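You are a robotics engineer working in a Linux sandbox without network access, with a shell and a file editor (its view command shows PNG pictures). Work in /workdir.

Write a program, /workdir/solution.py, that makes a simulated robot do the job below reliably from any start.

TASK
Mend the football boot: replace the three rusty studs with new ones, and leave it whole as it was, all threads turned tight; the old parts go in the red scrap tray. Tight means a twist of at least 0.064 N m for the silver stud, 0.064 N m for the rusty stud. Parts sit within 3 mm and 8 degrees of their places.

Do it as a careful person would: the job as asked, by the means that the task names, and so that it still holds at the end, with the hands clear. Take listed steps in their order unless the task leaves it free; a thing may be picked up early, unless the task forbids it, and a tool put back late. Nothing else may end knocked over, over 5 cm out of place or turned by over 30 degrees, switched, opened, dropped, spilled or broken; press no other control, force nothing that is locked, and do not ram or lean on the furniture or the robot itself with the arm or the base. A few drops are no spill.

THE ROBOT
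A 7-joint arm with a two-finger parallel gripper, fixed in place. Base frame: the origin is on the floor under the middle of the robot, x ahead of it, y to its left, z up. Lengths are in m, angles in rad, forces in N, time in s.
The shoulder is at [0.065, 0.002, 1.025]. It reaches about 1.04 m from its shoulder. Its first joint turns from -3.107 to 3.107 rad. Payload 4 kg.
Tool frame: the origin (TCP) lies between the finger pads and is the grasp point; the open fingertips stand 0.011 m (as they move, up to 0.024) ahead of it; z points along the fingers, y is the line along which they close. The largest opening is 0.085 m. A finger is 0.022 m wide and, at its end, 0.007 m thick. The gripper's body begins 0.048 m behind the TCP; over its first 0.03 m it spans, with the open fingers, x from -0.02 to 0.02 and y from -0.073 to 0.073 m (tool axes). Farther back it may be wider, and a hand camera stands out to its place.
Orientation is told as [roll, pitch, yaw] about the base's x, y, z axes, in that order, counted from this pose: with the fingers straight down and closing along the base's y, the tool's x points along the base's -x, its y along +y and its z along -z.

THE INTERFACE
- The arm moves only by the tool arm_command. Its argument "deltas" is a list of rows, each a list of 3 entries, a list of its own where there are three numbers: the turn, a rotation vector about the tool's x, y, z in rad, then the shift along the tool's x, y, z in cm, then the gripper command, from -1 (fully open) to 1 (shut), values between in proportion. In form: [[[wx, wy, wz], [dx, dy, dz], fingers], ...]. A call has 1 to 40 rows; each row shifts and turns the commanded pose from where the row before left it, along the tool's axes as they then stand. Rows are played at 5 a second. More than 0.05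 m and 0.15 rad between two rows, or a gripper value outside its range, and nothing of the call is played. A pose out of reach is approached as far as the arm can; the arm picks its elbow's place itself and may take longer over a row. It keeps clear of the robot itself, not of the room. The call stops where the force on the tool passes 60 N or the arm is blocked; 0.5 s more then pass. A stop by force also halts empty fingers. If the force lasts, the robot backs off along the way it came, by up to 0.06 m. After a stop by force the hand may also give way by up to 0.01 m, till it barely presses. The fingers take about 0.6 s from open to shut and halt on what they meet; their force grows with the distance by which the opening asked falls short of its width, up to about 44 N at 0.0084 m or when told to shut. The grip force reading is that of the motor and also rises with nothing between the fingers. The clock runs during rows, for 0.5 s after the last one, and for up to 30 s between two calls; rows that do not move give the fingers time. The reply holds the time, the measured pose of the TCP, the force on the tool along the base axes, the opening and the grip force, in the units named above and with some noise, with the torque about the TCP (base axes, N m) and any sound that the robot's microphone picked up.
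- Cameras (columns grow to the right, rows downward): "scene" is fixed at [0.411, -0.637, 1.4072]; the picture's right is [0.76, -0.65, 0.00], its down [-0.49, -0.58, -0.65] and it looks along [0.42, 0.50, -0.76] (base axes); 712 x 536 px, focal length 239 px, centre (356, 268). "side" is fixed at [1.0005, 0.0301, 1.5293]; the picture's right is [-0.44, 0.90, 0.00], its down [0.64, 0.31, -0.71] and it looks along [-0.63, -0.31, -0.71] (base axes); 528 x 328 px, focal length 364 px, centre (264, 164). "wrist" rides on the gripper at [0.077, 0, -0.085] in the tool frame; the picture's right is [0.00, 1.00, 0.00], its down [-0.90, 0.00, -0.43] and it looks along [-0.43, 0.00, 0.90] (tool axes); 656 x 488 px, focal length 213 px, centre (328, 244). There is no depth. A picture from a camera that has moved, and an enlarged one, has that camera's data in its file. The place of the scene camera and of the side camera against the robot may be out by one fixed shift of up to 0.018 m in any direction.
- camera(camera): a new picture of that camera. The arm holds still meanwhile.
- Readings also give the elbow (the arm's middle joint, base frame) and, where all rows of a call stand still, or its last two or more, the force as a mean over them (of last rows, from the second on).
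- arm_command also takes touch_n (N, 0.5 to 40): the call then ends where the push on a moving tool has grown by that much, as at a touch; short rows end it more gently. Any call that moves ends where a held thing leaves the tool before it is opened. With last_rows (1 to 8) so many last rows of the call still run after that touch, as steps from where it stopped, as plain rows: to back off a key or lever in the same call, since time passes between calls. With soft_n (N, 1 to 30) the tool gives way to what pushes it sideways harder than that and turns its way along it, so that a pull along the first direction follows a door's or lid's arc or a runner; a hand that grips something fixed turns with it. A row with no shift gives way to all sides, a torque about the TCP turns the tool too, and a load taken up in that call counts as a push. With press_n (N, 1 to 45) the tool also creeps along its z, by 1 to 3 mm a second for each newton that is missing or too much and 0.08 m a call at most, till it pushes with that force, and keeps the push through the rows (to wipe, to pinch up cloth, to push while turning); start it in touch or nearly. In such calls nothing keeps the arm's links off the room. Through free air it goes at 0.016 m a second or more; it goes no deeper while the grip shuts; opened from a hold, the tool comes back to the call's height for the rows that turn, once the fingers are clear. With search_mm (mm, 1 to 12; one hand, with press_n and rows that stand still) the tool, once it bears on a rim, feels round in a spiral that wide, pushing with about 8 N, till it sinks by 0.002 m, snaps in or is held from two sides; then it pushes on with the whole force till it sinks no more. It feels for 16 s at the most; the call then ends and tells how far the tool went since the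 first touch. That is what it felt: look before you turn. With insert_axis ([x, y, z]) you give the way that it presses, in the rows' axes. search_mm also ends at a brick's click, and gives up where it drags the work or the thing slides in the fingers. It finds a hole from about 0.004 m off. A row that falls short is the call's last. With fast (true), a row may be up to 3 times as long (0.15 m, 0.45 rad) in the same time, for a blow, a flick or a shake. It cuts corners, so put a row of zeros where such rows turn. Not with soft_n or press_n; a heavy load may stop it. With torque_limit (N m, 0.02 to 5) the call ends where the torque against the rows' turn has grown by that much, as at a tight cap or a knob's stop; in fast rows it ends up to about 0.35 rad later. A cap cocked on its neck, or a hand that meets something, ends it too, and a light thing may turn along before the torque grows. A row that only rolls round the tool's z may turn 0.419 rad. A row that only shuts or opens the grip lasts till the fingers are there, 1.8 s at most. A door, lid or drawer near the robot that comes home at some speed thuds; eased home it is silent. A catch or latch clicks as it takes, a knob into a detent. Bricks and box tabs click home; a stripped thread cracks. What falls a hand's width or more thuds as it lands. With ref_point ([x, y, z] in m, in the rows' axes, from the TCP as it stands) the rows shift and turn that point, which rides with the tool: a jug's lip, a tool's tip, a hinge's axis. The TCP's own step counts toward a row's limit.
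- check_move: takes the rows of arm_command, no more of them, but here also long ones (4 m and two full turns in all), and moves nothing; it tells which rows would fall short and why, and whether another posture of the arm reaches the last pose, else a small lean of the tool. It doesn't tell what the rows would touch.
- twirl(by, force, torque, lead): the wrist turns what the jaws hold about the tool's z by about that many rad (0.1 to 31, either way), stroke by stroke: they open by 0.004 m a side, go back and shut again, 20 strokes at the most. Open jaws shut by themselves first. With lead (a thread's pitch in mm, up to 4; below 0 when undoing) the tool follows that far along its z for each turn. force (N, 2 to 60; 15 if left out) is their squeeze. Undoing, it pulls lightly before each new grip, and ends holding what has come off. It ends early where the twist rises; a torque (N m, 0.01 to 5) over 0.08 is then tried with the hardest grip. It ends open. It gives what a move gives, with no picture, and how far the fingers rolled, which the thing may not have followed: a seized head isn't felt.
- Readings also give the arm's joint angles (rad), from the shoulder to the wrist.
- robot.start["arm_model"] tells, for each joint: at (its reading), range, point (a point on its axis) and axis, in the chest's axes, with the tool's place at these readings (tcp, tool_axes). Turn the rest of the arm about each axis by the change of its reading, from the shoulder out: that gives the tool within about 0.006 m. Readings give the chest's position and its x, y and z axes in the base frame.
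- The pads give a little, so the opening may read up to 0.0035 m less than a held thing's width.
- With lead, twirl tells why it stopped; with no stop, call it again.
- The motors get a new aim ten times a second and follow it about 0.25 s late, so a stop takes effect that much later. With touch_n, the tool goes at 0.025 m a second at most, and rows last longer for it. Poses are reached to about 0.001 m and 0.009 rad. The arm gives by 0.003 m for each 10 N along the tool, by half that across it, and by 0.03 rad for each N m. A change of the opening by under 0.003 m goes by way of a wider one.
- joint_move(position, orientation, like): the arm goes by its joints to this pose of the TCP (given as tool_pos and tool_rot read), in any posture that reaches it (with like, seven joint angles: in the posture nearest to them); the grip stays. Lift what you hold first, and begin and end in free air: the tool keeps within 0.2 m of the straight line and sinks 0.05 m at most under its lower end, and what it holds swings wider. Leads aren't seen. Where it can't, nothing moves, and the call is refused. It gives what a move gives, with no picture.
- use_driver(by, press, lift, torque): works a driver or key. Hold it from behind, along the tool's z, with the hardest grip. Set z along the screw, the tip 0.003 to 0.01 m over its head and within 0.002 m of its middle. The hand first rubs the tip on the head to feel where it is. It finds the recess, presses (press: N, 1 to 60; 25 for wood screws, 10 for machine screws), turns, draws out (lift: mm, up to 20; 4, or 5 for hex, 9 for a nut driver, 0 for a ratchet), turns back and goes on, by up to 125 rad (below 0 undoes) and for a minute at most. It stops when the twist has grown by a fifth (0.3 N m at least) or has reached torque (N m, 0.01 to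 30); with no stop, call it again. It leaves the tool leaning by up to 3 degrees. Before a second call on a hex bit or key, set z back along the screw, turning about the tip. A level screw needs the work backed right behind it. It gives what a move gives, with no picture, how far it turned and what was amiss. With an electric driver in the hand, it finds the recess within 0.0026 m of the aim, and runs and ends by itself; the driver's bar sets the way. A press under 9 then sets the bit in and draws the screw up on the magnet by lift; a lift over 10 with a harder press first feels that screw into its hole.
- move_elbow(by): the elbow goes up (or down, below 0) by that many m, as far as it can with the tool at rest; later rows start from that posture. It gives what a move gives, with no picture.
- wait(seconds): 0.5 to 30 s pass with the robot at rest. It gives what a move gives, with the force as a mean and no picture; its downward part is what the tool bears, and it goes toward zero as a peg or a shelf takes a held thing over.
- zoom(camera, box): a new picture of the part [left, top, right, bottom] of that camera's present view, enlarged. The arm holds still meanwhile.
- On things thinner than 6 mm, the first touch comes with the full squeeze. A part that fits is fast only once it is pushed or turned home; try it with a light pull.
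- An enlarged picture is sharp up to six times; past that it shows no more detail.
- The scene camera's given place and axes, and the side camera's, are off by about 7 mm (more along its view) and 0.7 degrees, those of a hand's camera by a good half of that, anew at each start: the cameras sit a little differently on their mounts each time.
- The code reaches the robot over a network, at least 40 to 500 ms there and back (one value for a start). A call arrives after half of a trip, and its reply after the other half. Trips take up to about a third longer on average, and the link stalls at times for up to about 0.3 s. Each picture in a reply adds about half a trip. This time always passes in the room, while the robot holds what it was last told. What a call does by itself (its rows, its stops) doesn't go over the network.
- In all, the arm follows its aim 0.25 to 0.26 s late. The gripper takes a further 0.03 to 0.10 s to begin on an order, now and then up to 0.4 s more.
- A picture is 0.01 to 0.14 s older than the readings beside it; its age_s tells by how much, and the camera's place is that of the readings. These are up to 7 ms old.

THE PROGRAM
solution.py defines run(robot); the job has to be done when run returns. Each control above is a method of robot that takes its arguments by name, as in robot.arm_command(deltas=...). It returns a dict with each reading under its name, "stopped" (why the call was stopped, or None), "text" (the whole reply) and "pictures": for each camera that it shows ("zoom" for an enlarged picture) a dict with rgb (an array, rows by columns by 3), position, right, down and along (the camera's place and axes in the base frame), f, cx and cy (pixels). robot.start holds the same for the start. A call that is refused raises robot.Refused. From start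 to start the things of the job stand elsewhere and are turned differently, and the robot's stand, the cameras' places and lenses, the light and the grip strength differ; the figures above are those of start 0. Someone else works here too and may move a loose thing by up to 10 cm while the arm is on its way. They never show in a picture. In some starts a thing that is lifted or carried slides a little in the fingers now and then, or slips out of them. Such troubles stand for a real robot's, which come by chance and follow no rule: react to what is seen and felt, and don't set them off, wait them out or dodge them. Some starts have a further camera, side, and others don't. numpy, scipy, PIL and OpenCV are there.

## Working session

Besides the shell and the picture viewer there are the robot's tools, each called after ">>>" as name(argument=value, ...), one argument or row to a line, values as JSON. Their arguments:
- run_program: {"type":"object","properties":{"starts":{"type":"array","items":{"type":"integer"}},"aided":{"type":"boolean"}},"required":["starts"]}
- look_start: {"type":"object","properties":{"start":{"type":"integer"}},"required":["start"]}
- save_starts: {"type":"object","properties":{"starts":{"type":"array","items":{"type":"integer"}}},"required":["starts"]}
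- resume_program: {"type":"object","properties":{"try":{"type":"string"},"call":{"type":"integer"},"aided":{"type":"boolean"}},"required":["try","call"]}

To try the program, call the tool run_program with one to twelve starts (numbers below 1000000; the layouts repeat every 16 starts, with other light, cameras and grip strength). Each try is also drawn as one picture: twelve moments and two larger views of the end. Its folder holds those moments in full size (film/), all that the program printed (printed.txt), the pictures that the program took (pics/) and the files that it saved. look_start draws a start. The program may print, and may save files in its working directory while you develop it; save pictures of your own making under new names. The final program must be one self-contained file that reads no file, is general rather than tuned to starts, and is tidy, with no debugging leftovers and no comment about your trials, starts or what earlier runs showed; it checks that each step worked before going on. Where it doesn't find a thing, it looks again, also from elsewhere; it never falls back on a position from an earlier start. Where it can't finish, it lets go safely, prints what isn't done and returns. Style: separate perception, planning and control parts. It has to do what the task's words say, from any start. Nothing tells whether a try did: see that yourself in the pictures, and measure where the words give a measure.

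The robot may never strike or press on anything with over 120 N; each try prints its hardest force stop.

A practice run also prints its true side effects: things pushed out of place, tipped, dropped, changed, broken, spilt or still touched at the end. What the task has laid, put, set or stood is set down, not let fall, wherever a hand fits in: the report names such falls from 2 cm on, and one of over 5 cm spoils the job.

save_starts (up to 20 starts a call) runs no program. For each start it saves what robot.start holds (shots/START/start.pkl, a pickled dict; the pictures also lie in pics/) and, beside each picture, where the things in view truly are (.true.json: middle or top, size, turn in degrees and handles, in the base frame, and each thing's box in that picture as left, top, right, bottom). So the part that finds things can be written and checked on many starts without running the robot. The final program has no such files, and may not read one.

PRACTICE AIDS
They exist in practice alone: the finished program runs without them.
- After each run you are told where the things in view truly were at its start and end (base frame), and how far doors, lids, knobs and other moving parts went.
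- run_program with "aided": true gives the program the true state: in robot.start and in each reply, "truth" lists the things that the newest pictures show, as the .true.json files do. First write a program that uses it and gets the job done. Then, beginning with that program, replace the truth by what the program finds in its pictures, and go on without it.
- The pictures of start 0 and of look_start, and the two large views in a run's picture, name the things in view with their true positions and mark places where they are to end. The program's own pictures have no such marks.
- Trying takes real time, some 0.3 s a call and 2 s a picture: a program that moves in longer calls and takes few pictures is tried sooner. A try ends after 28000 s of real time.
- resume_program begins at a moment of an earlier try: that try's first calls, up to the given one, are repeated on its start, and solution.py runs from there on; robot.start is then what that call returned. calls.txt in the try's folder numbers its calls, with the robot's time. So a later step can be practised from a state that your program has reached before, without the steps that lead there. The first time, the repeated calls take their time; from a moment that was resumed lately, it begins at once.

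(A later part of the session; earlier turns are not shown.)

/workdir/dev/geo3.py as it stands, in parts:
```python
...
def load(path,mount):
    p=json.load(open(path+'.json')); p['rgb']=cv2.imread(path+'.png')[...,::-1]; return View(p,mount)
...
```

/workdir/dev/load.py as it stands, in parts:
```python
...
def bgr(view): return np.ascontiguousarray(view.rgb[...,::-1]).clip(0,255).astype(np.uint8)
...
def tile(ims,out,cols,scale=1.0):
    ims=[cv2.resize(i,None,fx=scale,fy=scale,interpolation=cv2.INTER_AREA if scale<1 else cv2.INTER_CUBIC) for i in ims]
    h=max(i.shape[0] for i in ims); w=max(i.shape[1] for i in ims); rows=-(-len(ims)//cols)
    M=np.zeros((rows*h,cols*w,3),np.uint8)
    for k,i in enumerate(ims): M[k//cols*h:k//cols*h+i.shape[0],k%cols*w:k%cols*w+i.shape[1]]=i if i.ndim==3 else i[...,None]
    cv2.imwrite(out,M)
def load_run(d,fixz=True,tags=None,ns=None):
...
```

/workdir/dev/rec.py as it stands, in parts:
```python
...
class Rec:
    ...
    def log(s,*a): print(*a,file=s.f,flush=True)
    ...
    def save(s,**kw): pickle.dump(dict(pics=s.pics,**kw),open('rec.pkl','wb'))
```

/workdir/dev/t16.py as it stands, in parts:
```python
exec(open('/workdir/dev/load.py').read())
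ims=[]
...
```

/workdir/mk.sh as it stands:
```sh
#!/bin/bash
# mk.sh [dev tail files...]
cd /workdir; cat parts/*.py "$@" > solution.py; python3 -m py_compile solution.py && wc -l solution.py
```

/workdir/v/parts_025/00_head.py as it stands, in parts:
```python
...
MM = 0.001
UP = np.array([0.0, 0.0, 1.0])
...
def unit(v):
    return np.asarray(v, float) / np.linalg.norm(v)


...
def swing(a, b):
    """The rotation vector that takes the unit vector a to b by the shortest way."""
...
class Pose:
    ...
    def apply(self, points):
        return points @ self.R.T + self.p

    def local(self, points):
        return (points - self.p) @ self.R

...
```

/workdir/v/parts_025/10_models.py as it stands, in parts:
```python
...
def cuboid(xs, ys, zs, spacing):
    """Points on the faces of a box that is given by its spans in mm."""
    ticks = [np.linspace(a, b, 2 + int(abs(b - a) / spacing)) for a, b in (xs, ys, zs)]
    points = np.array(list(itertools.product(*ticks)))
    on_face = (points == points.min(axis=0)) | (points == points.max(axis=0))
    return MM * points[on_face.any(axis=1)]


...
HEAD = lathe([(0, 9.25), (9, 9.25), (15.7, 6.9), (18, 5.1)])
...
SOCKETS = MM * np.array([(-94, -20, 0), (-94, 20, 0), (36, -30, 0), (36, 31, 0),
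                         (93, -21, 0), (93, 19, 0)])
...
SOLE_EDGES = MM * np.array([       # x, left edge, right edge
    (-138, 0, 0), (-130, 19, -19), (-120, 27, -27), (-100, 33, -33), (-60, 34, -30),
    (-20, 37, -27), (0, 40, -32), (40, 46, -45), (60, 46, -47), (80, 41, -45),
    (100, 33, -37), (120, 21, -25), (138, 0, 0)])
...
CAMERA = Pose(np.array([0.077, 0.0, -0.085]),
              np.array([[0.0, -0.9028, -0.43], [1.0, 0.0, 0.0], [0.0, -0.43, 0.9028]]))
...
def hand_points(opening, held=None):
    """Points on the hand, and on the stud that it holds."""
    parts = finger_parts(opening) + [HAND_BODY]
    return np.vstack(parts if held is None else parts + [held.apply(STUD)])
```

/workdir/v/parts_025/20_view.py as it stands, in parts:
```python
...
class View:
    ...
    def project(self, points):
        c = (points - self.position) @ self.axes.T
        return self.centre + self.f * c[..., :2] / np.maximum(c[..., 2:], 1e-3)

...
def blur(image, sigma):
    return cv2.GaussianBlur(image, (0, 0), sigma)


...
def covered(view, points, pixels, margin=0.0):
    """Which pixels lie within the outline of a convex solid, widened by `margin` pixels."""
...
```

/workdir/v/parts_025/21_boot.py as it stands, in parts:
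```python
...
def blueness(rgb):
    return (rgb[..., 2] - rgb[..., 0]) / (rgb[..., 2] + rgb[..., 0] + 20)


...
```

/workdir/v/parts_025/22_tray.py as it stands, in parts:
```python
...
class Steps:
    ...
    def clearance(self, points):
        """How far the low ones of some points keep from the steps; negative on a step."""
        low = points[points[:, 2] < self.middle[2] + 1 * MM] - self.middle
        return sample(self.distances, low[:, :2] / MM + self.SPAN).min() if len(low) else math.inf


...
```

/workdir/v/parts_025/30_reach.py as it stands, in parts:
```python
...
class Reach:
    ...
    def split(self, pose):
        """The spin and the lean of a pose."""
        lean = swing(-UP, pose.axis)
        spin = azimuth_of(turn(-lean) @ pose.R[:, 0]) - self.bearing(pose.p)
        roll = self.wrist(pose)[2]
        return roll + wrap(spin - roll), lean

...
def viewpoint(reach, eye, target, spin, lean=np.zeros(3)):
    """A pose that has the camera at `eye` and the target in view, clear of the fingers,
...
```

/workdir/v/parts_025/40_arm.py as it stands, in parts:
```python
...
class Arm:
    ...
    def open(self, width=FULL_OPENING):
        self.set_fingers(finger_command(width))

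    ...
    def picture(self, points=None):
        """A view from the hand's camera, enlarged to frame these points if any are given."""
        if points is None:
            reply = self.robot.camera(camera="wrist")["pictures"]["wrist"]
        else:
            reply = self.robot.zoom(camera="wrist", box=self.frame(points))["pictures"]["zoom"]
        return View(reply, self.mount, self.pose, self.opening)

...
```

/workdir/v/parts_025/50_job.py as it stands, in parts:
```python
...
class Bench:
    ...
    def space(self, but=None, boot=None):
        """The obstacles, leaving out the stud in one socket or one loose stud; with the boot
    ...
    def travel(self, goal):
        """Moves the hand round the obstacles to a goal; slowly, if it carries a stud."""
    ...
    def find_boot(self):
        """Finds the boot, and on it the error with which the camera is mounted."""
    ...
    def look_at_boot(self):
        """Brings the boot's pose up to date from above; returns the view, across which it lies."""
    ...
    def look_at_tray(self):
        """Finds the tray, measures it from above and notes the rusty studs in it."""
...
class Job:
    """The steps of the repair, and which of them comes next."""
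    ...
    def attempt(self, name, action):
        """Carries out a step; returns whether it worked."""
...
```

View /workdir/runs/025_start126/film.png

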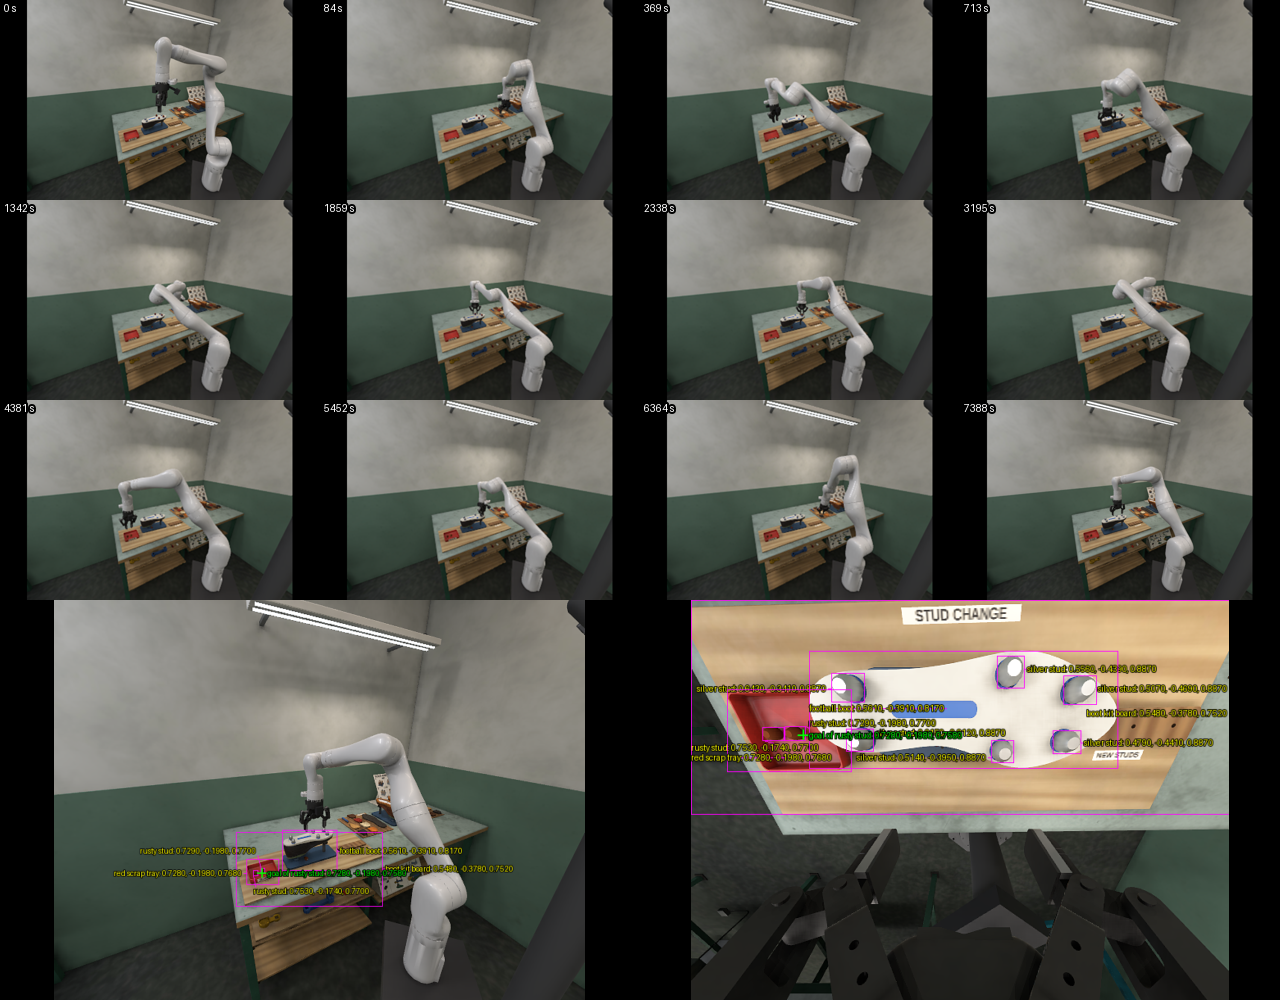

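```bash
cd /workdir; sed -n 60,190p runs/025_start126/calls.txt | awk '{printf "%s:%s:%s ", $1,$2,substr($4,1,3)}'; echo; ls runs/025_start126/pics | grep png | head -110 | tr '\n' ' '; cat parts/23_studs.py
```

```text
60:199.1:twi 61:201.1:arm 62:204.3:arm 63:206.2:arm 64:208.0:arm 65:208.5:zoo 66:209.3:zoo 67:212.4:arm 68:213.6:arm 69:214.7:arm 70:289.9:twi 71:291.8:arm 72:295.2:arm 73:297.1:arm 74:299.1:arm 75:299.6:zoo 76:300.6:zoo 77:302.1:arm 78:303.3:arm 79:304.5:arm 80:305.6:arm 81:308.4:arm 82:309.6:arm 83:350.6:twi 84:351.9:arm 85:353.9:arm 86:357.6:arm 87:358.2:zoo 88:362.4:arm 89:364.2:arm 90:366.8:arm 91:367.4:cam 92:369.2:arm 93:369.7:zoo 94:372.8:arm 95:373.3:zoo 96:376.0:arm 97:376.6:zoo 98:378.8:arm 99:379.4:zoo 100:381.8:arm 101:382.2:zoo 102:385.0:arm 103:385.6:zoo 104:391.9:arm 105:392.4:zoo 106:400.4:arm 107:405.0:arm 108:406.2:arm 109:407.4:arm 110:408.6:arm 111:409.7:arm 112:412.4:arm 113:414.5:arm 114:417.9:arm 115:420.0:arm 116:421.9:arm 117:426.6:arm 118:427.1:zoo 119:428.8:arm 120:431.6:arm 121:432.1:cam 122:433.9:arm 123:434.4:zoo 124:437.4:arm 125:438.0:zoo 126:440.7:arm 127:441.2:zoo 128:444.2:arm 129:444.7:zoo 130:447.9:arm 131:448.4:zoo 132:451.7:arm 133:452.2:zoo 134:454.9:arm 135:455.3:zoo 136:458.8:arm 137:459.2:zoo 138:462.3:arm 139:462.8:zoo 140:466.2:arm 141:466.8:zoo 142:469.3:arm 143:469.8:zoo 144:472.5:arm 145:473.1:zoo 146:478.2:arm 147:478.6:zoo 148:481.0:arm 149:481.5:zoo 150:484.2:arm 151:484.7:zoo 152:489.9:arm 153:490.4:zoo 154:493.0:arm 155:493.6:zoo 156:496.7:arm 157:497.2:zoo 158:502.3:arm 159:502.8:zoo 160:505.5:arm 161:506.0:zoo 162:509.0:arm 163:509.5:zoo 164:513.9:arm 165:514.4:zoo 166:516.8:arm 167:517.2:zoo 168:520.3:arm 169:520.9:zoo 170:526.1:arm 171:526.6:zoo 172:529.3:arm 173:529.7:zoo 174:532.8:arm 175:533.3:zoo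 176:538.6:arm 177:539.0:zoo 178:541.6:arm 179:542.1:zoo 180:545.2:arm 181:545.7:zoo 182:551.0:arm 183:551.5:zoo 184:554.1:arm 185:554.5:zoo 186:557.3:arm 187:557.8:zoo 188:562.5:arm 189:563.0:zoo 190:565.6:arm 
000_scene.png 000_side.png 000_wrist.png 004_wrist.png 007_wrist.png 009_zoom.png 012_zoom.png 014_zoom.png 018_zoom.png 021_zoom.png 023_zoom.png 026_wrist.png 028_zoom.png 031_zoom.png 033_zoom.png 036_zoom.png 038_zoom.png 041_zoom.png 043_zoom.png 046_zoom.png 048_zoom.png 051_zoom.png 054_zoom.png 056_zoom.png 059_zoom.png 062_zoom.png 064_zoom.png 067_zoom.png 070_zoom.png 073_zoom.png 074_zoom.png 084_zoom.png 085_zoom.png 096_zoom.png 097_zoom.png 1000_zoom.png 1002_zoom.png 1004_zoom.png 1006_zoom.png 1008_zoom.png 1010_zoom.png 1012_zoom.png 1014_zoom.png 1016_zoom.png 1018_zoom.png 1020_zoom.png 1022_zoom.png 1024_zoom.png 1026_zoom.png 1028_zoom.png 1030_zoom.png 1032_zoom.png 1035_zoom.png 1037_zoom.png 1039_zoom.png 1041_zoom.png 1043_zoom.png 1045_zoom.png 1047_zoom.png 1049_zoom.png 1051_zoom.png 1053_zoom.png 1055_zoom.png 1057_zoom.png 1059_zoom.png 1061_zoom.png 1063_zoom.png 1065_zoom.png 1067_zoom.png 1069_zoom.png 1071_zoom.png 1073_zoom.png 1075_zoom.png 1077_zoom.png 1079_zoom.png 1081_zoom.png 1083_zoom.png 1085_zoom.png 1087_zoom.png 1089_zoom.png 1091_zoom.png 1093_zoom.png 1096_zoom.png 1098_zoom.png 1100_zoom.png 1102_zoom.png 1104_zoom.png 1106_zoom.png 1108_zoom.png 110_zoom.png 1110_zoom.png 1112_zoom.png 1114_zoom.png 1116_zoom.png 1118_zoom.png 1120_zoom.png 1122_zoom.png 1124_zoom.png 1126_zoom.png 1128_zoom.png 1130_zoom.png 1132_zoom.png 1134_zoom.png 1136_zoom.png 1138_zoom.png 1140_zoom.png 1142_zoom.png 1144_zoom.png 1146_zoom.png 1148_zoom.png # ======================================================================================
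# Perception: loose studs
# ======================================================================================

RUST = np.array([100.0, 40.0, 15.0])


def ring_values(image, radius, count=16):
    """For each pixel, the image's values on a ring around it."""
    return np.stack([ndimage.shift(image, np.round(radius * level(a)[:2]), order=0, mode="nearest")
                     for a in np.arange(count) * math.tau / count])


def stud_spots(view, places, kind):
    """Spots that might be studs among a grid of places, 1 mm apart: (strength, place) pairs.
    A silver stud shows as a glint with darker surroundings, a rusty one as a dark brown blot."""
    pixels = view.project(places)
    rgb = sample(blur(view.rgb, 0.6), pixels)
    if kind == "silver":
        image, shapes = np.log(rgb.min(axis=2) + 20), ((2.0, 7.5), (2.0, 12))
    else:
        unlike = np.log((rgb + 20) / (RUST + 20))
        image = -0.4 * np.abs(unlike.mean(axis=2)) - np.linalg.norm(np.diff(unlike, axis=2), axis=2)
        image, shapes = image.astype(np.float32), ((3.0, 17),)
    strength = np.max([blur(image, core) - np.sort(ring_values(blur(image, 1.0), radius), axis=0)[-3]
                       for core, radius in shapes], axis=0)
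    strength *= ndimage.minimum_filter(view.shows(pixels), 9)
    peaks = (strength == ndimage.maximum_filter(strength, 21)) & (strength > 0.13)
    return list(zip(strength[peaks], places[peaks]))


def stud_cues(view, near):
    """For each pixel: the direction of a sharp edge there as a doubled angle (two values,
    small for a faint edge), and how much darker it is than its surroundings."""
    per_mm = view.scale(near) * MM
    image = np.log(view.rgb + 20)
    sharp = blur(image, 0.9) - blur(image, max(0.6 * per_mm, 2.0))
    gx, gy = (cv2.Sobel(sharp, cv2.CV_32F, *order, scale=1 / 8) for order in ((1, 0), (0, 1)))
    xx, yy, xy = ((a * b).sum(axis=2) for a, b in ((gx, gx), (gy, gy), (gx, gy)))
    energy = xx + yy + 0.01 ** 2
    grey = image.mean(axis=2)
    dark = np.clip((blur(grey, 5 * per_mm) - grey) / 0.3, -1, 1)
    cues = np.dstack([(xx - yy) / energy, 2 * xy / energy, dark])
    return blur(cues * view.free[..., None], 0.35 * per_mm)


def clear_of_head(view, stud, points):
    """Which points of a stud's shank its head doesn't hide."""
    facing = stud.local(view.position)[2] < 0
    return facing | ~covered(view, stud.apply(HEAD), view.project(points), 1.0)


def stud_contours(view, stud):
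    """The visible edges of a stud: points on it, and the normals there in the picture."""
    points, normals = outline(view, stud.apply(SHANK), 1.5 * MM)
    shown = clear_of_head(view, stud, points)
    contours = [outline(view, stud.apply(HEAD), 1.2 * MM), (points[shown], normals[shown])]
    rise = unit(stud.local(view.position))[2]
    if rise > 0.3:
        contours.append(outline(view, stud.apply(HEAD_TOP), 0.6 * MM))
    elif rise < -0.1:
        contours.append(outline(view, stud.apply(HEAD_BASE), 1.5 * MM))
    points, normals = map(np.vstack, zip(*contours))
    shown = view.shows(view.project(points))
    return points[shown], normals[shown]


def stud_scores(view, cues, stud, shifts):
    """How well a stud explains a picture (up to 1), for each of many small shifts of it."""
    points, normals = stud_contours(view, stud)
    if len(points) < 20:
        return np.zeros(len(shifts))
    x, y = normals.T
    shank = stud.apply(SHANK_CORE)
    shank = shank[clear_of_head(view, stud, shank)]
    wanted = np.vstack([np.column_stack([x * x - y * y, 2 * x * y, 0 * x]),
                        np.tile([0.0, 0.0, 1.0], (len(shank), 1))])
    moves = view.project(stud.p + shifts) - view.project(stud.p)
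    pixels = view.project(np.vstack([points, shank])) + moves[:, None]
    return np.einsum("spc,pc->s", sample(cues, pixels), wanted) / len(wanted)


def tilted_stud(middle, tilt, azimuth):
    axis = math.cos(tilt) * UP + math.sin(tilt) * level(azimuth)
    return Pose.along(middle - STUD_MIDDLE[2] * axis, axis)


def resting_studs(place):
    """The ways a stud can rest with its middle over a place on a level surface."""
    studs = [tilted_stud(place, tilt, azimuth) for tilt in (*RESTING_TILTS, *PROPPED_TILTS)
             for azimuth in np.linspace(0, math.tau, 1 + int(23.5 * math.sin(tilt)), endpoint=False)]
    return [stud.shifted((place[2] - stud.apply(STUD)[:, 2].min()) * UP) for stud in studs]


def nudged(stud, change):
    """A stud, shifted along its own axes by three values in mm and tilted about its middle
    by two more in hundredths of a radian."""
    R = stud.R @ turn([0.01 * change[3], 0.01 * change[4], 0.0])
    return Pose(stud.apply(STUD_MIDDLE + change[:3] * MM) - R @ STUD_MIDDLE, R)


def refine_stud(views, stud, stiffness):
    """Fits a stud to the edges in some views.  Each value by which it can be nudged is held
    back by its `stiffness`."""
    change = np.zeros(5)
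    images = [blur(view.rgb, 0.9) / (blur(view.rgb, 8.0) + 20) for view in views]
    for reach in (1.6 * MM, 1.0 * MM, 0.6 * MM):
        pose, found = nudged(stud, change), []
        for view, image in zip(views, images):
            points, normals = stud_contours(view, pose)
            if len(points):
                scale = view.scale(pose.p)
                pixels, strength = find_edges(image, view.project(points), normals,
                                              max(reach * scale, 2))
                weight = strength / (strength + 0.06) / (0.25 * MM * scale)
                found.append((view, (pose.local(points), pixels, normals), weight))
        change = least_squares(
            lambda x: np.concatenate([w * edge_gaps(v, nudged(stud, x), e) for v, e, w in found]
                                     + [x * stiffness]), change, loss="soft_l1", f_scale=0.5).x
    return nudged(stud, change)


def best_fit(views, guesses, shifts, stiffness):
    """The stud that best explains some views, of the guesses moved by each of the shifts;
    returns it, refined, with its score."""
    cues = [stud_cues(view, guesses[0].p) for view in views]

    def best_shift(stud, shifts):
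        scores = np.mean([stud_scores(v, c, stud, shifts) for v, c in zip(views, cues)], axis=0)
        return stud.shifted(shifts[scores.argmax()]), scores.max()

    by_tilt = collections.defaultdict(list)
    for stud, _ in sorted((best_shift(guess, shifts.reshape(-1, 3)) for guess in guesses),
                          key=lambda fit: -fit[1]):
        by_tilt[round(stud.axis[2], 3)].append(stud)
    return max((best_shift(refine_stud(views, stud, np.array(stiffness)), np.zeros((1, 3)))
                for alike in list(by_tilt.values())[:6] for stud in alike[:2]), key=lambda fit: fit[1])


def is_stud(views, stud):
    """Whether a fit is a real stud.  It has to explain the views well, or else far better than
    it would a little to one side, which lettering and the edges of other things don't."""
    shifts = square(12)[::2, ::2].reshape(-1, 3)
    aside = np.linalg.norm(shifts, axis=1)
    scores = np.array([stud_scores(view, stud_cues(view, stud.p), stud, shifts) for view in views])
    chance = np.percentile(scores[:, aside > 4 * MM], 95, axis=1).mean()
    return scores[:, aside.argmin()].mean() > min(0.52, 0.3 + chance)


def is_flat(views, place):
    """Whether the views agree on a flat pattern around a place, as they do on a label."""
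    first, *others = (sample(blur(view.rgb.mean(axis=2), 0.3 * MM * view.scale(place)),
                             view.project(place + square(18) / 2)) for view in views)
    return min(cv2.matchTemplate(other, first[2:-2, 2:-2], cv2.TM_CCOEFF_NORMED).max()
               for other in others) > 0.8


def fit_loose(views, place, levels):
    """The stud that rests near a place, on a surface at one of these heights; or None."""
    guesses = [stud for z in levels for stud in resting_studs(at_height(place, z))]
    stud, _ = best_fit(views, guesses, square(13), (0.1, 0.1, 0.1, 0.4, 0.4))
    middle, tilt = stud.apply(STUD_MIDDLE), angle_between(stud.axis, UP)
    like_a_letter = 0.15 < tilt < 0.9 and any(is_flat(views, at_height(middle, z)) for z in levels)
    if like_a_letter or not is_stud(views, stud):
        return None
    nearest = min(RESTING_TILTS, key=lambda resting: abs(resting - tilt))
    return tilted_stud(middle, nearest, azimuth_of(stud.axis)) if abs(nearest - tilt) < 0.1 else stud


def fit_again(view, stud):
    """A stud where it was seen before, or moved a little on its surface, and its score."""
    found, score = best_fit([view], [stud], square(4), (0.1, 0.1, 0.1, 5, 5))
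    middle = stud.apply(STUD_MIDDLE)
    return stud.shifted(view.on_level(view.project(found.apply(STUD_MIDDLE)), middle[2]) - middle), score


def lengthwise(held):
    """Whether a stud, given in the tool frame, has its two ends on the pads."""
    return abs(held.axis[1]) > 0.7


def in_jaws(held, opening):
    """A stud's pose in the tool frame, squared up as the pads force it to be.  One that
    keeps them farther apart than its head is wide counts as held lengthwise."""
    y = np.array([0.0, 1.0, 0.0])
    if opening > 2 * STUD_RADIUS + 0.9 * MM:
        R = turn(swing(UP, math.copysign(1, held.axis[1]) * y))
    else:
        axis = unit(held.axis * [1, 0, 1] + 1e-6 * UP)
        R = np.column_stack([np.cross(y, axis), y, axis])
    return Pose(held.apply(STUD_MIDDLE) * [1, 0, 1] - R @ STUD_MIDDLE, R)


def fit_held(view, held):
    """The pose in the tool frame of the stud between the fingers, and its score.  The stud
    is taken to sit as before or to have slid down, unless another pose fits clearly better."""
    slides = grid(np.arange(-1, 2), np.arange(-3, 9)) @ [view.tool.R[:, 0], -UP, UP] * MM
    anywhere = square(8) @ view.tool.R.T[[0, 2, 1]]
    fits = []
    for pitches, shifts in (((-5, 0, 5), slides), (range(-60, 61, 10), anywhere)):
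        guesses = [view.tool @ nudged(held, np.array([0, 0, 0, 0, pitch])) for pitch in pitches]
        fits.append(best_fit([view], guesses, shifts, (0.5, 0.3, 0.2, 2, 0.3)))
    stud, score = fits[int(fits[1][1] > fits[0][1] + 0.04)]
    return in_jaws(view.tool.inverse() @ stud, 2 * STUD_RADIUS), score


def stands_in(stud, socket):
    return stud.axis[2] > 0.9 and apart(stud.p, socket) < 3 * MM


def looks_like_socket(stud, boot):
    """Whether a fit is an empty socket, which resembles a stud on its head."""
    return stud.axis[2] < -0.9 and any(apart(stud.p, rim) < 4 * MM for rim in boot.apply(SOCKETS))


def stud_in_socket(view, socket):
    """Whether a close view shows a stud in a socket, seated or still standing proud."""
    shifts = np.arange(-1, 7.1, 0.5)[:, None] * MM * UP
    stud, score = best_fit([view], [Pose.flat(socket)], shifts, (1, 1, 0.05, 1, 1))
    return score > 0.45 and stands_in(stud, socket)


def strays_on_sole(view, boot, studded):
    """Places on the white sole, and sockets, where something is that doesn't belong there."""
    around = grid(np.arange(-138, 139) * MM, np.arange(-50, 51) * MM, SOLE_LEVEL)
    pixels = view.project(boot.apply(around))
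    plain = on_sole(around) & view.shows(pixels)
    for solid in ([STRIPE] + [SOCKET_RING + socket for socket in SOCKETS]
                  + [HEAD + SOCKETS[k] for k in studded]):
        plain &= ~covered(view, boot.apply(solid), pixels, 1.5 * MM * view.scale(boot.p))
    shade = sample(view.rgb, pixels).min(axis=2)
    marked = blur((plain & (shade < 0.68 * np.median(shade[plain]))).astype(np.float32), 5.0)
    peaks = (marked == ndimage.maximum_filter(marked, 21)) & (marked > 0.3)
    covered_sockets = [SOCKETS[k] for k, content in enumerate(socket_contents(view, boot))
                       if content in ("silver", "rusty") and k not in studded]
    return [boot.apply(place) for place in [*around[peaks], *covered_sockets]]


def behind_sole(view, boot, place):
    """Whether the boot's sole hides a place on the bench."""
    return on_sole(0.9 * boot.local(view.on_level(view.project(place), boot.p[2] + 8 * MM)))


def stud_kind(views, stud):
    core = stud.apply(lathe([(3, 4), (9, 4), (14, 3)], 8))
    colours = np.vstack([sample(view.rgb, view.project(core)) for view in views])
    return "rusty" if np.median(rustiness(colours)) > 0.2 else "silver"
```

```bash
cd /workdir && mkdir -p v/p126 && python3 - <<'EOF'
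exec(open('/workdir/dev/load.py').read())
import shutil
d='runs/025_start126/'
pics=sorted([p for p in glob.glob(d+'pics/*.png') if not os.path.basename(p).startswith('000_')],key=lambda p:int(os.path.basename(p).split('_')[0]))
calls=[l.split() for l in open(d+'calls.txt')]; ns=[int(c[0]) for c in calls if c[3] in('zoom','camera')]
print(len(pics),len(ns)); ims=[]
for n,p in zip(ns,pics):
    if n<330:
        shutil.copy(p,f'v/p126/{n}.png'); shutil.copy(p.replace('.png','.json'),f'v/p126/{n}.json')
    if n in (95,97,99,101,103,118,125,127,129,131,133,135,137,139,141,143):
        im=cv2.imread(p); im=cv2.resize(im,(480,357),interpolation=cv2.INTER_AREA); cv2.putText(im,str(n),(5,25),0,0.8,(0,255,0),2); ims.append(im)
tile(ims,'v/a126.png',4,0.8)
EOF
```

```text
1310 1310
```

View /workdir/v/a126.png

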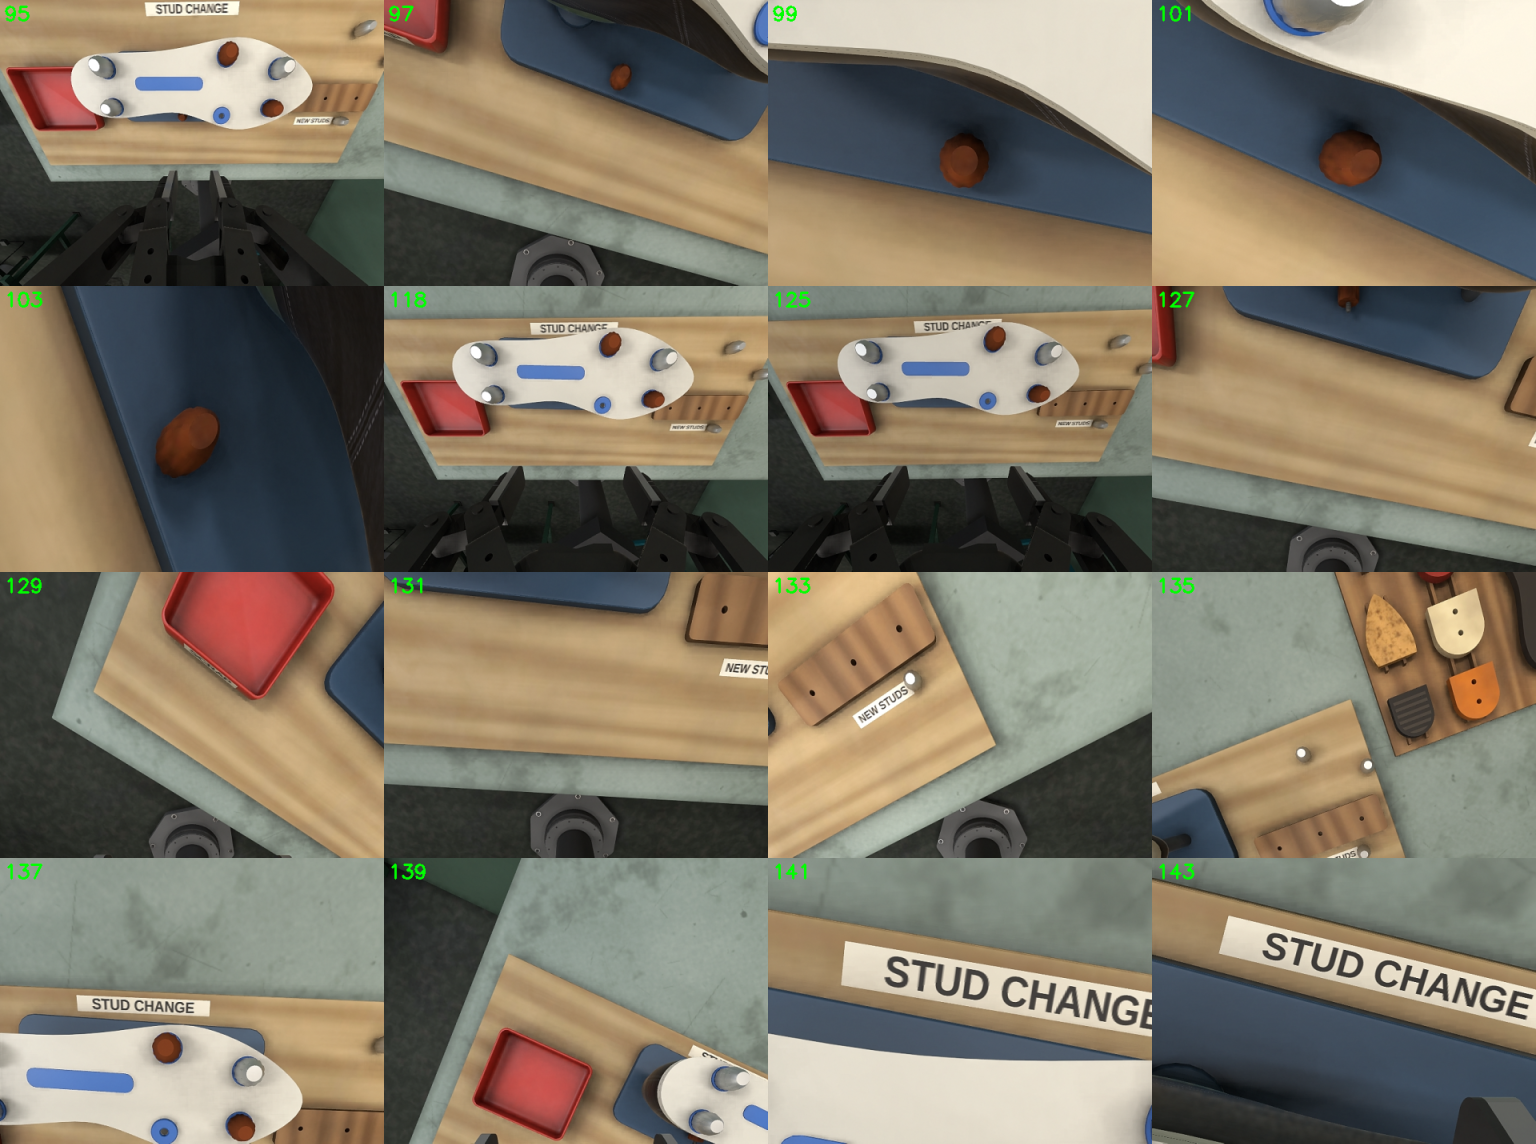

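```bash
cd /workdir
cat > dev/m4.py <<'EOF'

# dev test: slanted pictures of the boot's underside
def _run(r):
    job=Job(r); b=job.bench; arm=job.arm; R=job.reach
    b.find_boot(); b.look_at_tray(); b.look_at_boot(); B=b.boot; r.log('BOOT',B.p.tolist(),B.heading)
    box=B.apply(cuboid((-150,150),(-60,60),(-127,20),500))
    for e in ((0,-160,175),(-30,-170,60),(-30,-190,20),(-170,-130,40),(150,-150,40),(-240,0,60),(240,0,40),(0,170,175),(-30,170,60)):
        eye=B.apply(np.array(e)*MM); t=B.apply(np.array([-20,0,-80])*MM); best=None
        for lean in (0.0,0.3,0.6,0.9):
            v=swing(-UP,unit(t-eye)); p=viewpoint(R,eye,t,0.0,v*lean)
            if p is not None and b.space().clearance([p],hand_points(arm.opening))>0.02 and p.apply(hand_points(arm.opening))[:,2].min()>b.space().ground:
                c=unit((p@CAMERA).local(t))[2]
                if best is None or c>best[0]: best=(c,p)
        if best is None: r.log('NOVIEW',e); continue
        if job.attempt(('go',),lambda:b.travel(best[1])):
            r.tag='side'; arm.picture(box); r.tag=''
EOF
./mk.sh dev/rec.py dev/j1.py dev/m4.py
```

```text
2262 solution.py
```

>>> run_program(
  starts=[37],
  aided=true,
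)

```text
start 37: the program ran to its end; ended at 92 s after 42 calls; force stops 0; side effects: none; picture: runs/026_start37/film.png
truly, at the start (base frame, m): silver stud middle [0.409, -0.474, 0.766], turned 8.0 degrees; silver stud middle [0.132, -0.704, 0.749], turned 136.0 degrees; silver stud middle [0.178, -0.395, 0.766], turned -79.0 degrees; silver stud middle [0.298, -0.472, 0.887], turned -135.0 degrees; silver stud middle [0.402, -0.312, 0.887], turned -135.0 degrees; silver stud middle [0.431, -0.34, 0.887], turned -135.0 degrees; rusty stud middle [0.303, -0.397, 0.887], turned -135.0 degrees; rusty stud middle [0.346, -0.44, 0.887], turned -135.0 degrees; rusty stud middle [0.269, -0.443, 0.887], turned -135.0 degrees; scrap tray top [0.516, -0.198, 0.758], turned -135.0 degrees; red scrap tray middle [0.516, -0.198, 0.768], turned -135.0 degrees; football boot middle [0.35, -0.392, 0.817], turned -135.0 degrees
truly, at the end (base frame, m): silver stud middle [0.409, -0.474, 0.766], turned 8.0 degrees; silver stud middle [0.132, -0.704, 0.749], turned 136.0 degrees; silver stud middle [0.178, -0.395, 0.766], turned -79.0 degrees; silver stud middle [0.298, -0.472, 0.887], turned -135.0 degrees; silver stud middle [0.402, -0.312, 0.887], turned -135.0 degrees; silver stud middle [0.431, -0.34, 0.887], turned -135.0 degrees; rusty stud middle [0.303, -0.397, 0.887], turned -135.0 degrees; rusty stud middle [0.346, -0.44, 0.887], turned -135.0 degrees; rusty stud middle [0.269, -0.443, 0.887], turned -135.0 degrees; scrap tray top [0.516, -0.198, 0.758], turned -135.0 degrees; football boot middle [0.35, -0.392, 0.817], turned -135.0 degrees; boot kit board middle [0.336, -0.378, 0.752], turned -135.0 degrees; red scrap tray middle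 [0.516, -0.198, 0.768], turned -135.0 degrees
go: a move was stopped: the arm fell short of a pose
```

```bash
cd /workdir && grep -E "NOVIEW|BOOT" runs/026_start37/log.txt; cat > dev/t44.py <<'EOF'
exec(open('/workdir/dev/load.py').read())
boot,V=load_run('026_start37',tags=['side'])
ims=[]
for v in V:
    im=bgr(v); print(v.n,np.round(boot.local(v.position)/MM),im.shape)
    for x in range(-120,121,20):
        for y in (-60,-40,-20,0,20,40,60):
            cv2.circle(im,tuple(np.round(v.project(boot.apply(np.array([x,y,-117])*MM))).astype(int)),2 if x else 3,(0,255,0) if x and y else (0,255,255),-1)
    ims.append(im)
tile(ims,'v/side.png',3,0.8)
EOF
python3 dev/t44.py
```

```text
BOOT [0.3496926449726295, -0.392726848411999, 0.881675797254859] -2.3581974215698582
NOVIEW (-30, -190, 20)
25 [   1. -167.  178.] (488, 656, 3)
27 [ -26. -174.   64.] (488, 656, 3)
29 [-176. -130.   47.] (488, 656, 3)
36 [-247.    5.   63.] (488, 656, 3)
38 [248.   5.  40.] (488, 656, 3)
40 [ -2. 177. 180.] (488, 656, 3)
42 [-26. 176.  67.] (488, 656, 3)
```

View /workdir/v/side.png

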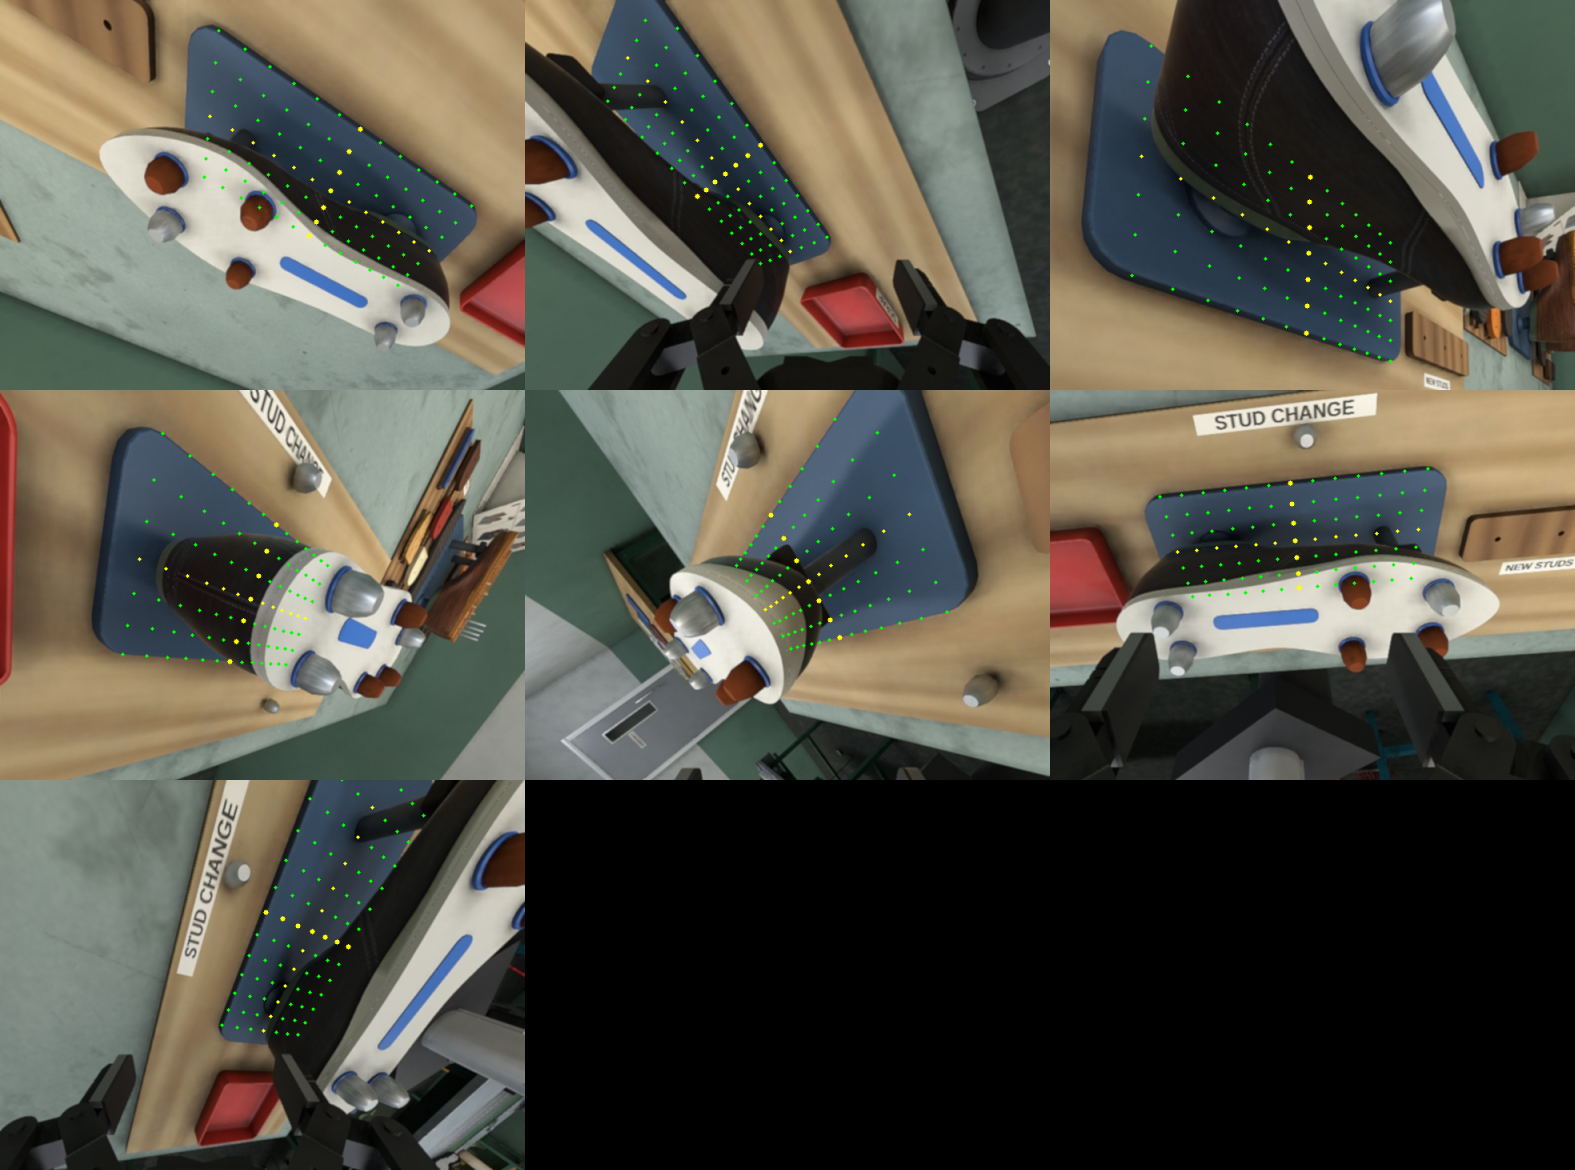

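```bash
cd /workdir && cat > dev/t45.py <<'EOF'
exec(open('/workdir/dev/load.py').read())
boot,V=load_run('026_start37',tags=['side'])
xs,ys,zs=np.arange(-150,151,2),np.arange(-60,61,2),np.arange(-115,-10,2)
P=np.stack(np.meshgrid(xs,ys,zs,indexing='ij'),-1)*MM; W=boot.apply(P.reshape(-1,3)); solid=np.ones(len(W),bool); ims=[]
sole=np.vstack([np.column_stack([SOLE_EDGES[:,0],SOLE_EDGES[:,k],np.full(len(SOLE_EDGES),z)]) for k in (1,2) for z in (-0.002,-0.014)])
for v in V:
    rgb=blur(v.rgb,0.8); free=((blueness(rgb)>0.12)|(rgb.mean(axis=2)>75))&(v.free>0)
    px=np.stack(np.meshgrid(np.arange(656),np.arange(488)),-1).astype(float)
    for s in [sole]+[HEAD+k for k in SOCKETS]: free&=~covered(v,boot.apply(s),px,4.0)
    free=ndimage.binary_erosion(free)
    u=np.round(v.project(W)).astype(int); ok=(u[:,0]>=0)&(u[:,0]<656)&(u[:,1]>=0)&(u[:,1]<488)
    c=np.zeros(len(W),bool); c[ok]=free[u[ok,1],u[ok,0]]; solid&=~c
    im=bgr(v); im[~free]=im[~free]//2+np.array([0,0,110],np.uint8); ims.append(im)
S=solid.reshape(P.shape[:3]); np.save('v/hull.npy',P[S]); tile(ims,'v/side2.png',4,0.55)
print('z\\x '+''.join(f'{x:8d}' for x in xs[5:-5:10]))
for k in range(len(zs)-1,-1,-4):
    print(f'{zs[k]:4d}'+''.join((f'{ys[S[i,:,k]].min():5d}{ys[S[i,:,k]].max():3d}' if S[i,:,k].any() else '       .') for i in range(5,len(xs)-5,10)))
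EOF
python3 dev/t45.py
```

```text
z\x     -140    -120    -100     -80     -60     -40     -20       0      20      40      60      80     100     120     140
 -11  -12 20  -28 28  -44 34  -40 38  -42 40  -44 42  -46 44  -48 46  -50 48  -52 56  -52 52  -46 42  -40 36  -26 24    0  0
 -19  -12 14  -28 28  -34 32  -40 38  -44 42  -48 44  -50 46  -50 48  -50 50  -52 52  -52 46  -44 40  -34 32  -24 22   -2  0
 -27   -6 24  -28 50  -34 32  -40 38  -46 42  -50 44  -50 46  -46 50  -46 48  -46 48  -50 44  -40 36  -34 28  -22 18   -2  0
 -35   -6 22  -28 28  -34 32  -40 36  -46 42  -48 46  -44 48  -40 46  -40 44  -42 42  -40 40  -38 32  -30 24  -18 14   -4  0
 -43   -6 20  -26 26  -32 32  -38 36  -44 40  -44 46  -40 50  -36 42  -36 36  -34 34  -36 36  -32 28  -20 20   -6  8   -4 -2
 -51  -36 18  -24 26  -36 30  -38 36  -44 40  -38 44  -34 44  -30 34  -26 28  -22 24  -14 32  -28 24  -18 16   -6  8       .
 -59    8 14  -22 22  -32 30  -38 36  -38 40  -34 40  -30 40  -24 26  -16 20  -14 10   10 26  -20 22   -8  8    4  4       .
 -67       .  -20 22  -30 30  -36 34  -36 36  -30 32  -24 30  -16 18   -8 10       .   -2 28  -10 24   -8  8       .    4  4
 -75       .  -18 20  -28 28  -30 32  -32 32  -26 30  -20 26   -6  8       .       .       .   -8 10    2  8       .       .
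 -83       .  -16 16  -24 26  -26 26  -26 26  -20 26  -12 20       .       .       .       .  -10  6       .       .       .
 -91       .  -14 14  -20 20  -22 22  -22 22  -18 22   -4  4       .       .       .       .  -10  6       .       .       .
 -99       .   -6  8  -14 16  -16 16  -16 16  -10  8       .       .       .       .       .   -8  6       .       .       .
-107       .       .   -8 12   -8 10   -8 12       .       .       .       .       .       .   -8  6       .       .       .
-115       .       .    0  8    0  2       .    6  8       .       .       .       .       .   -2 -2       .   60 60       .
```

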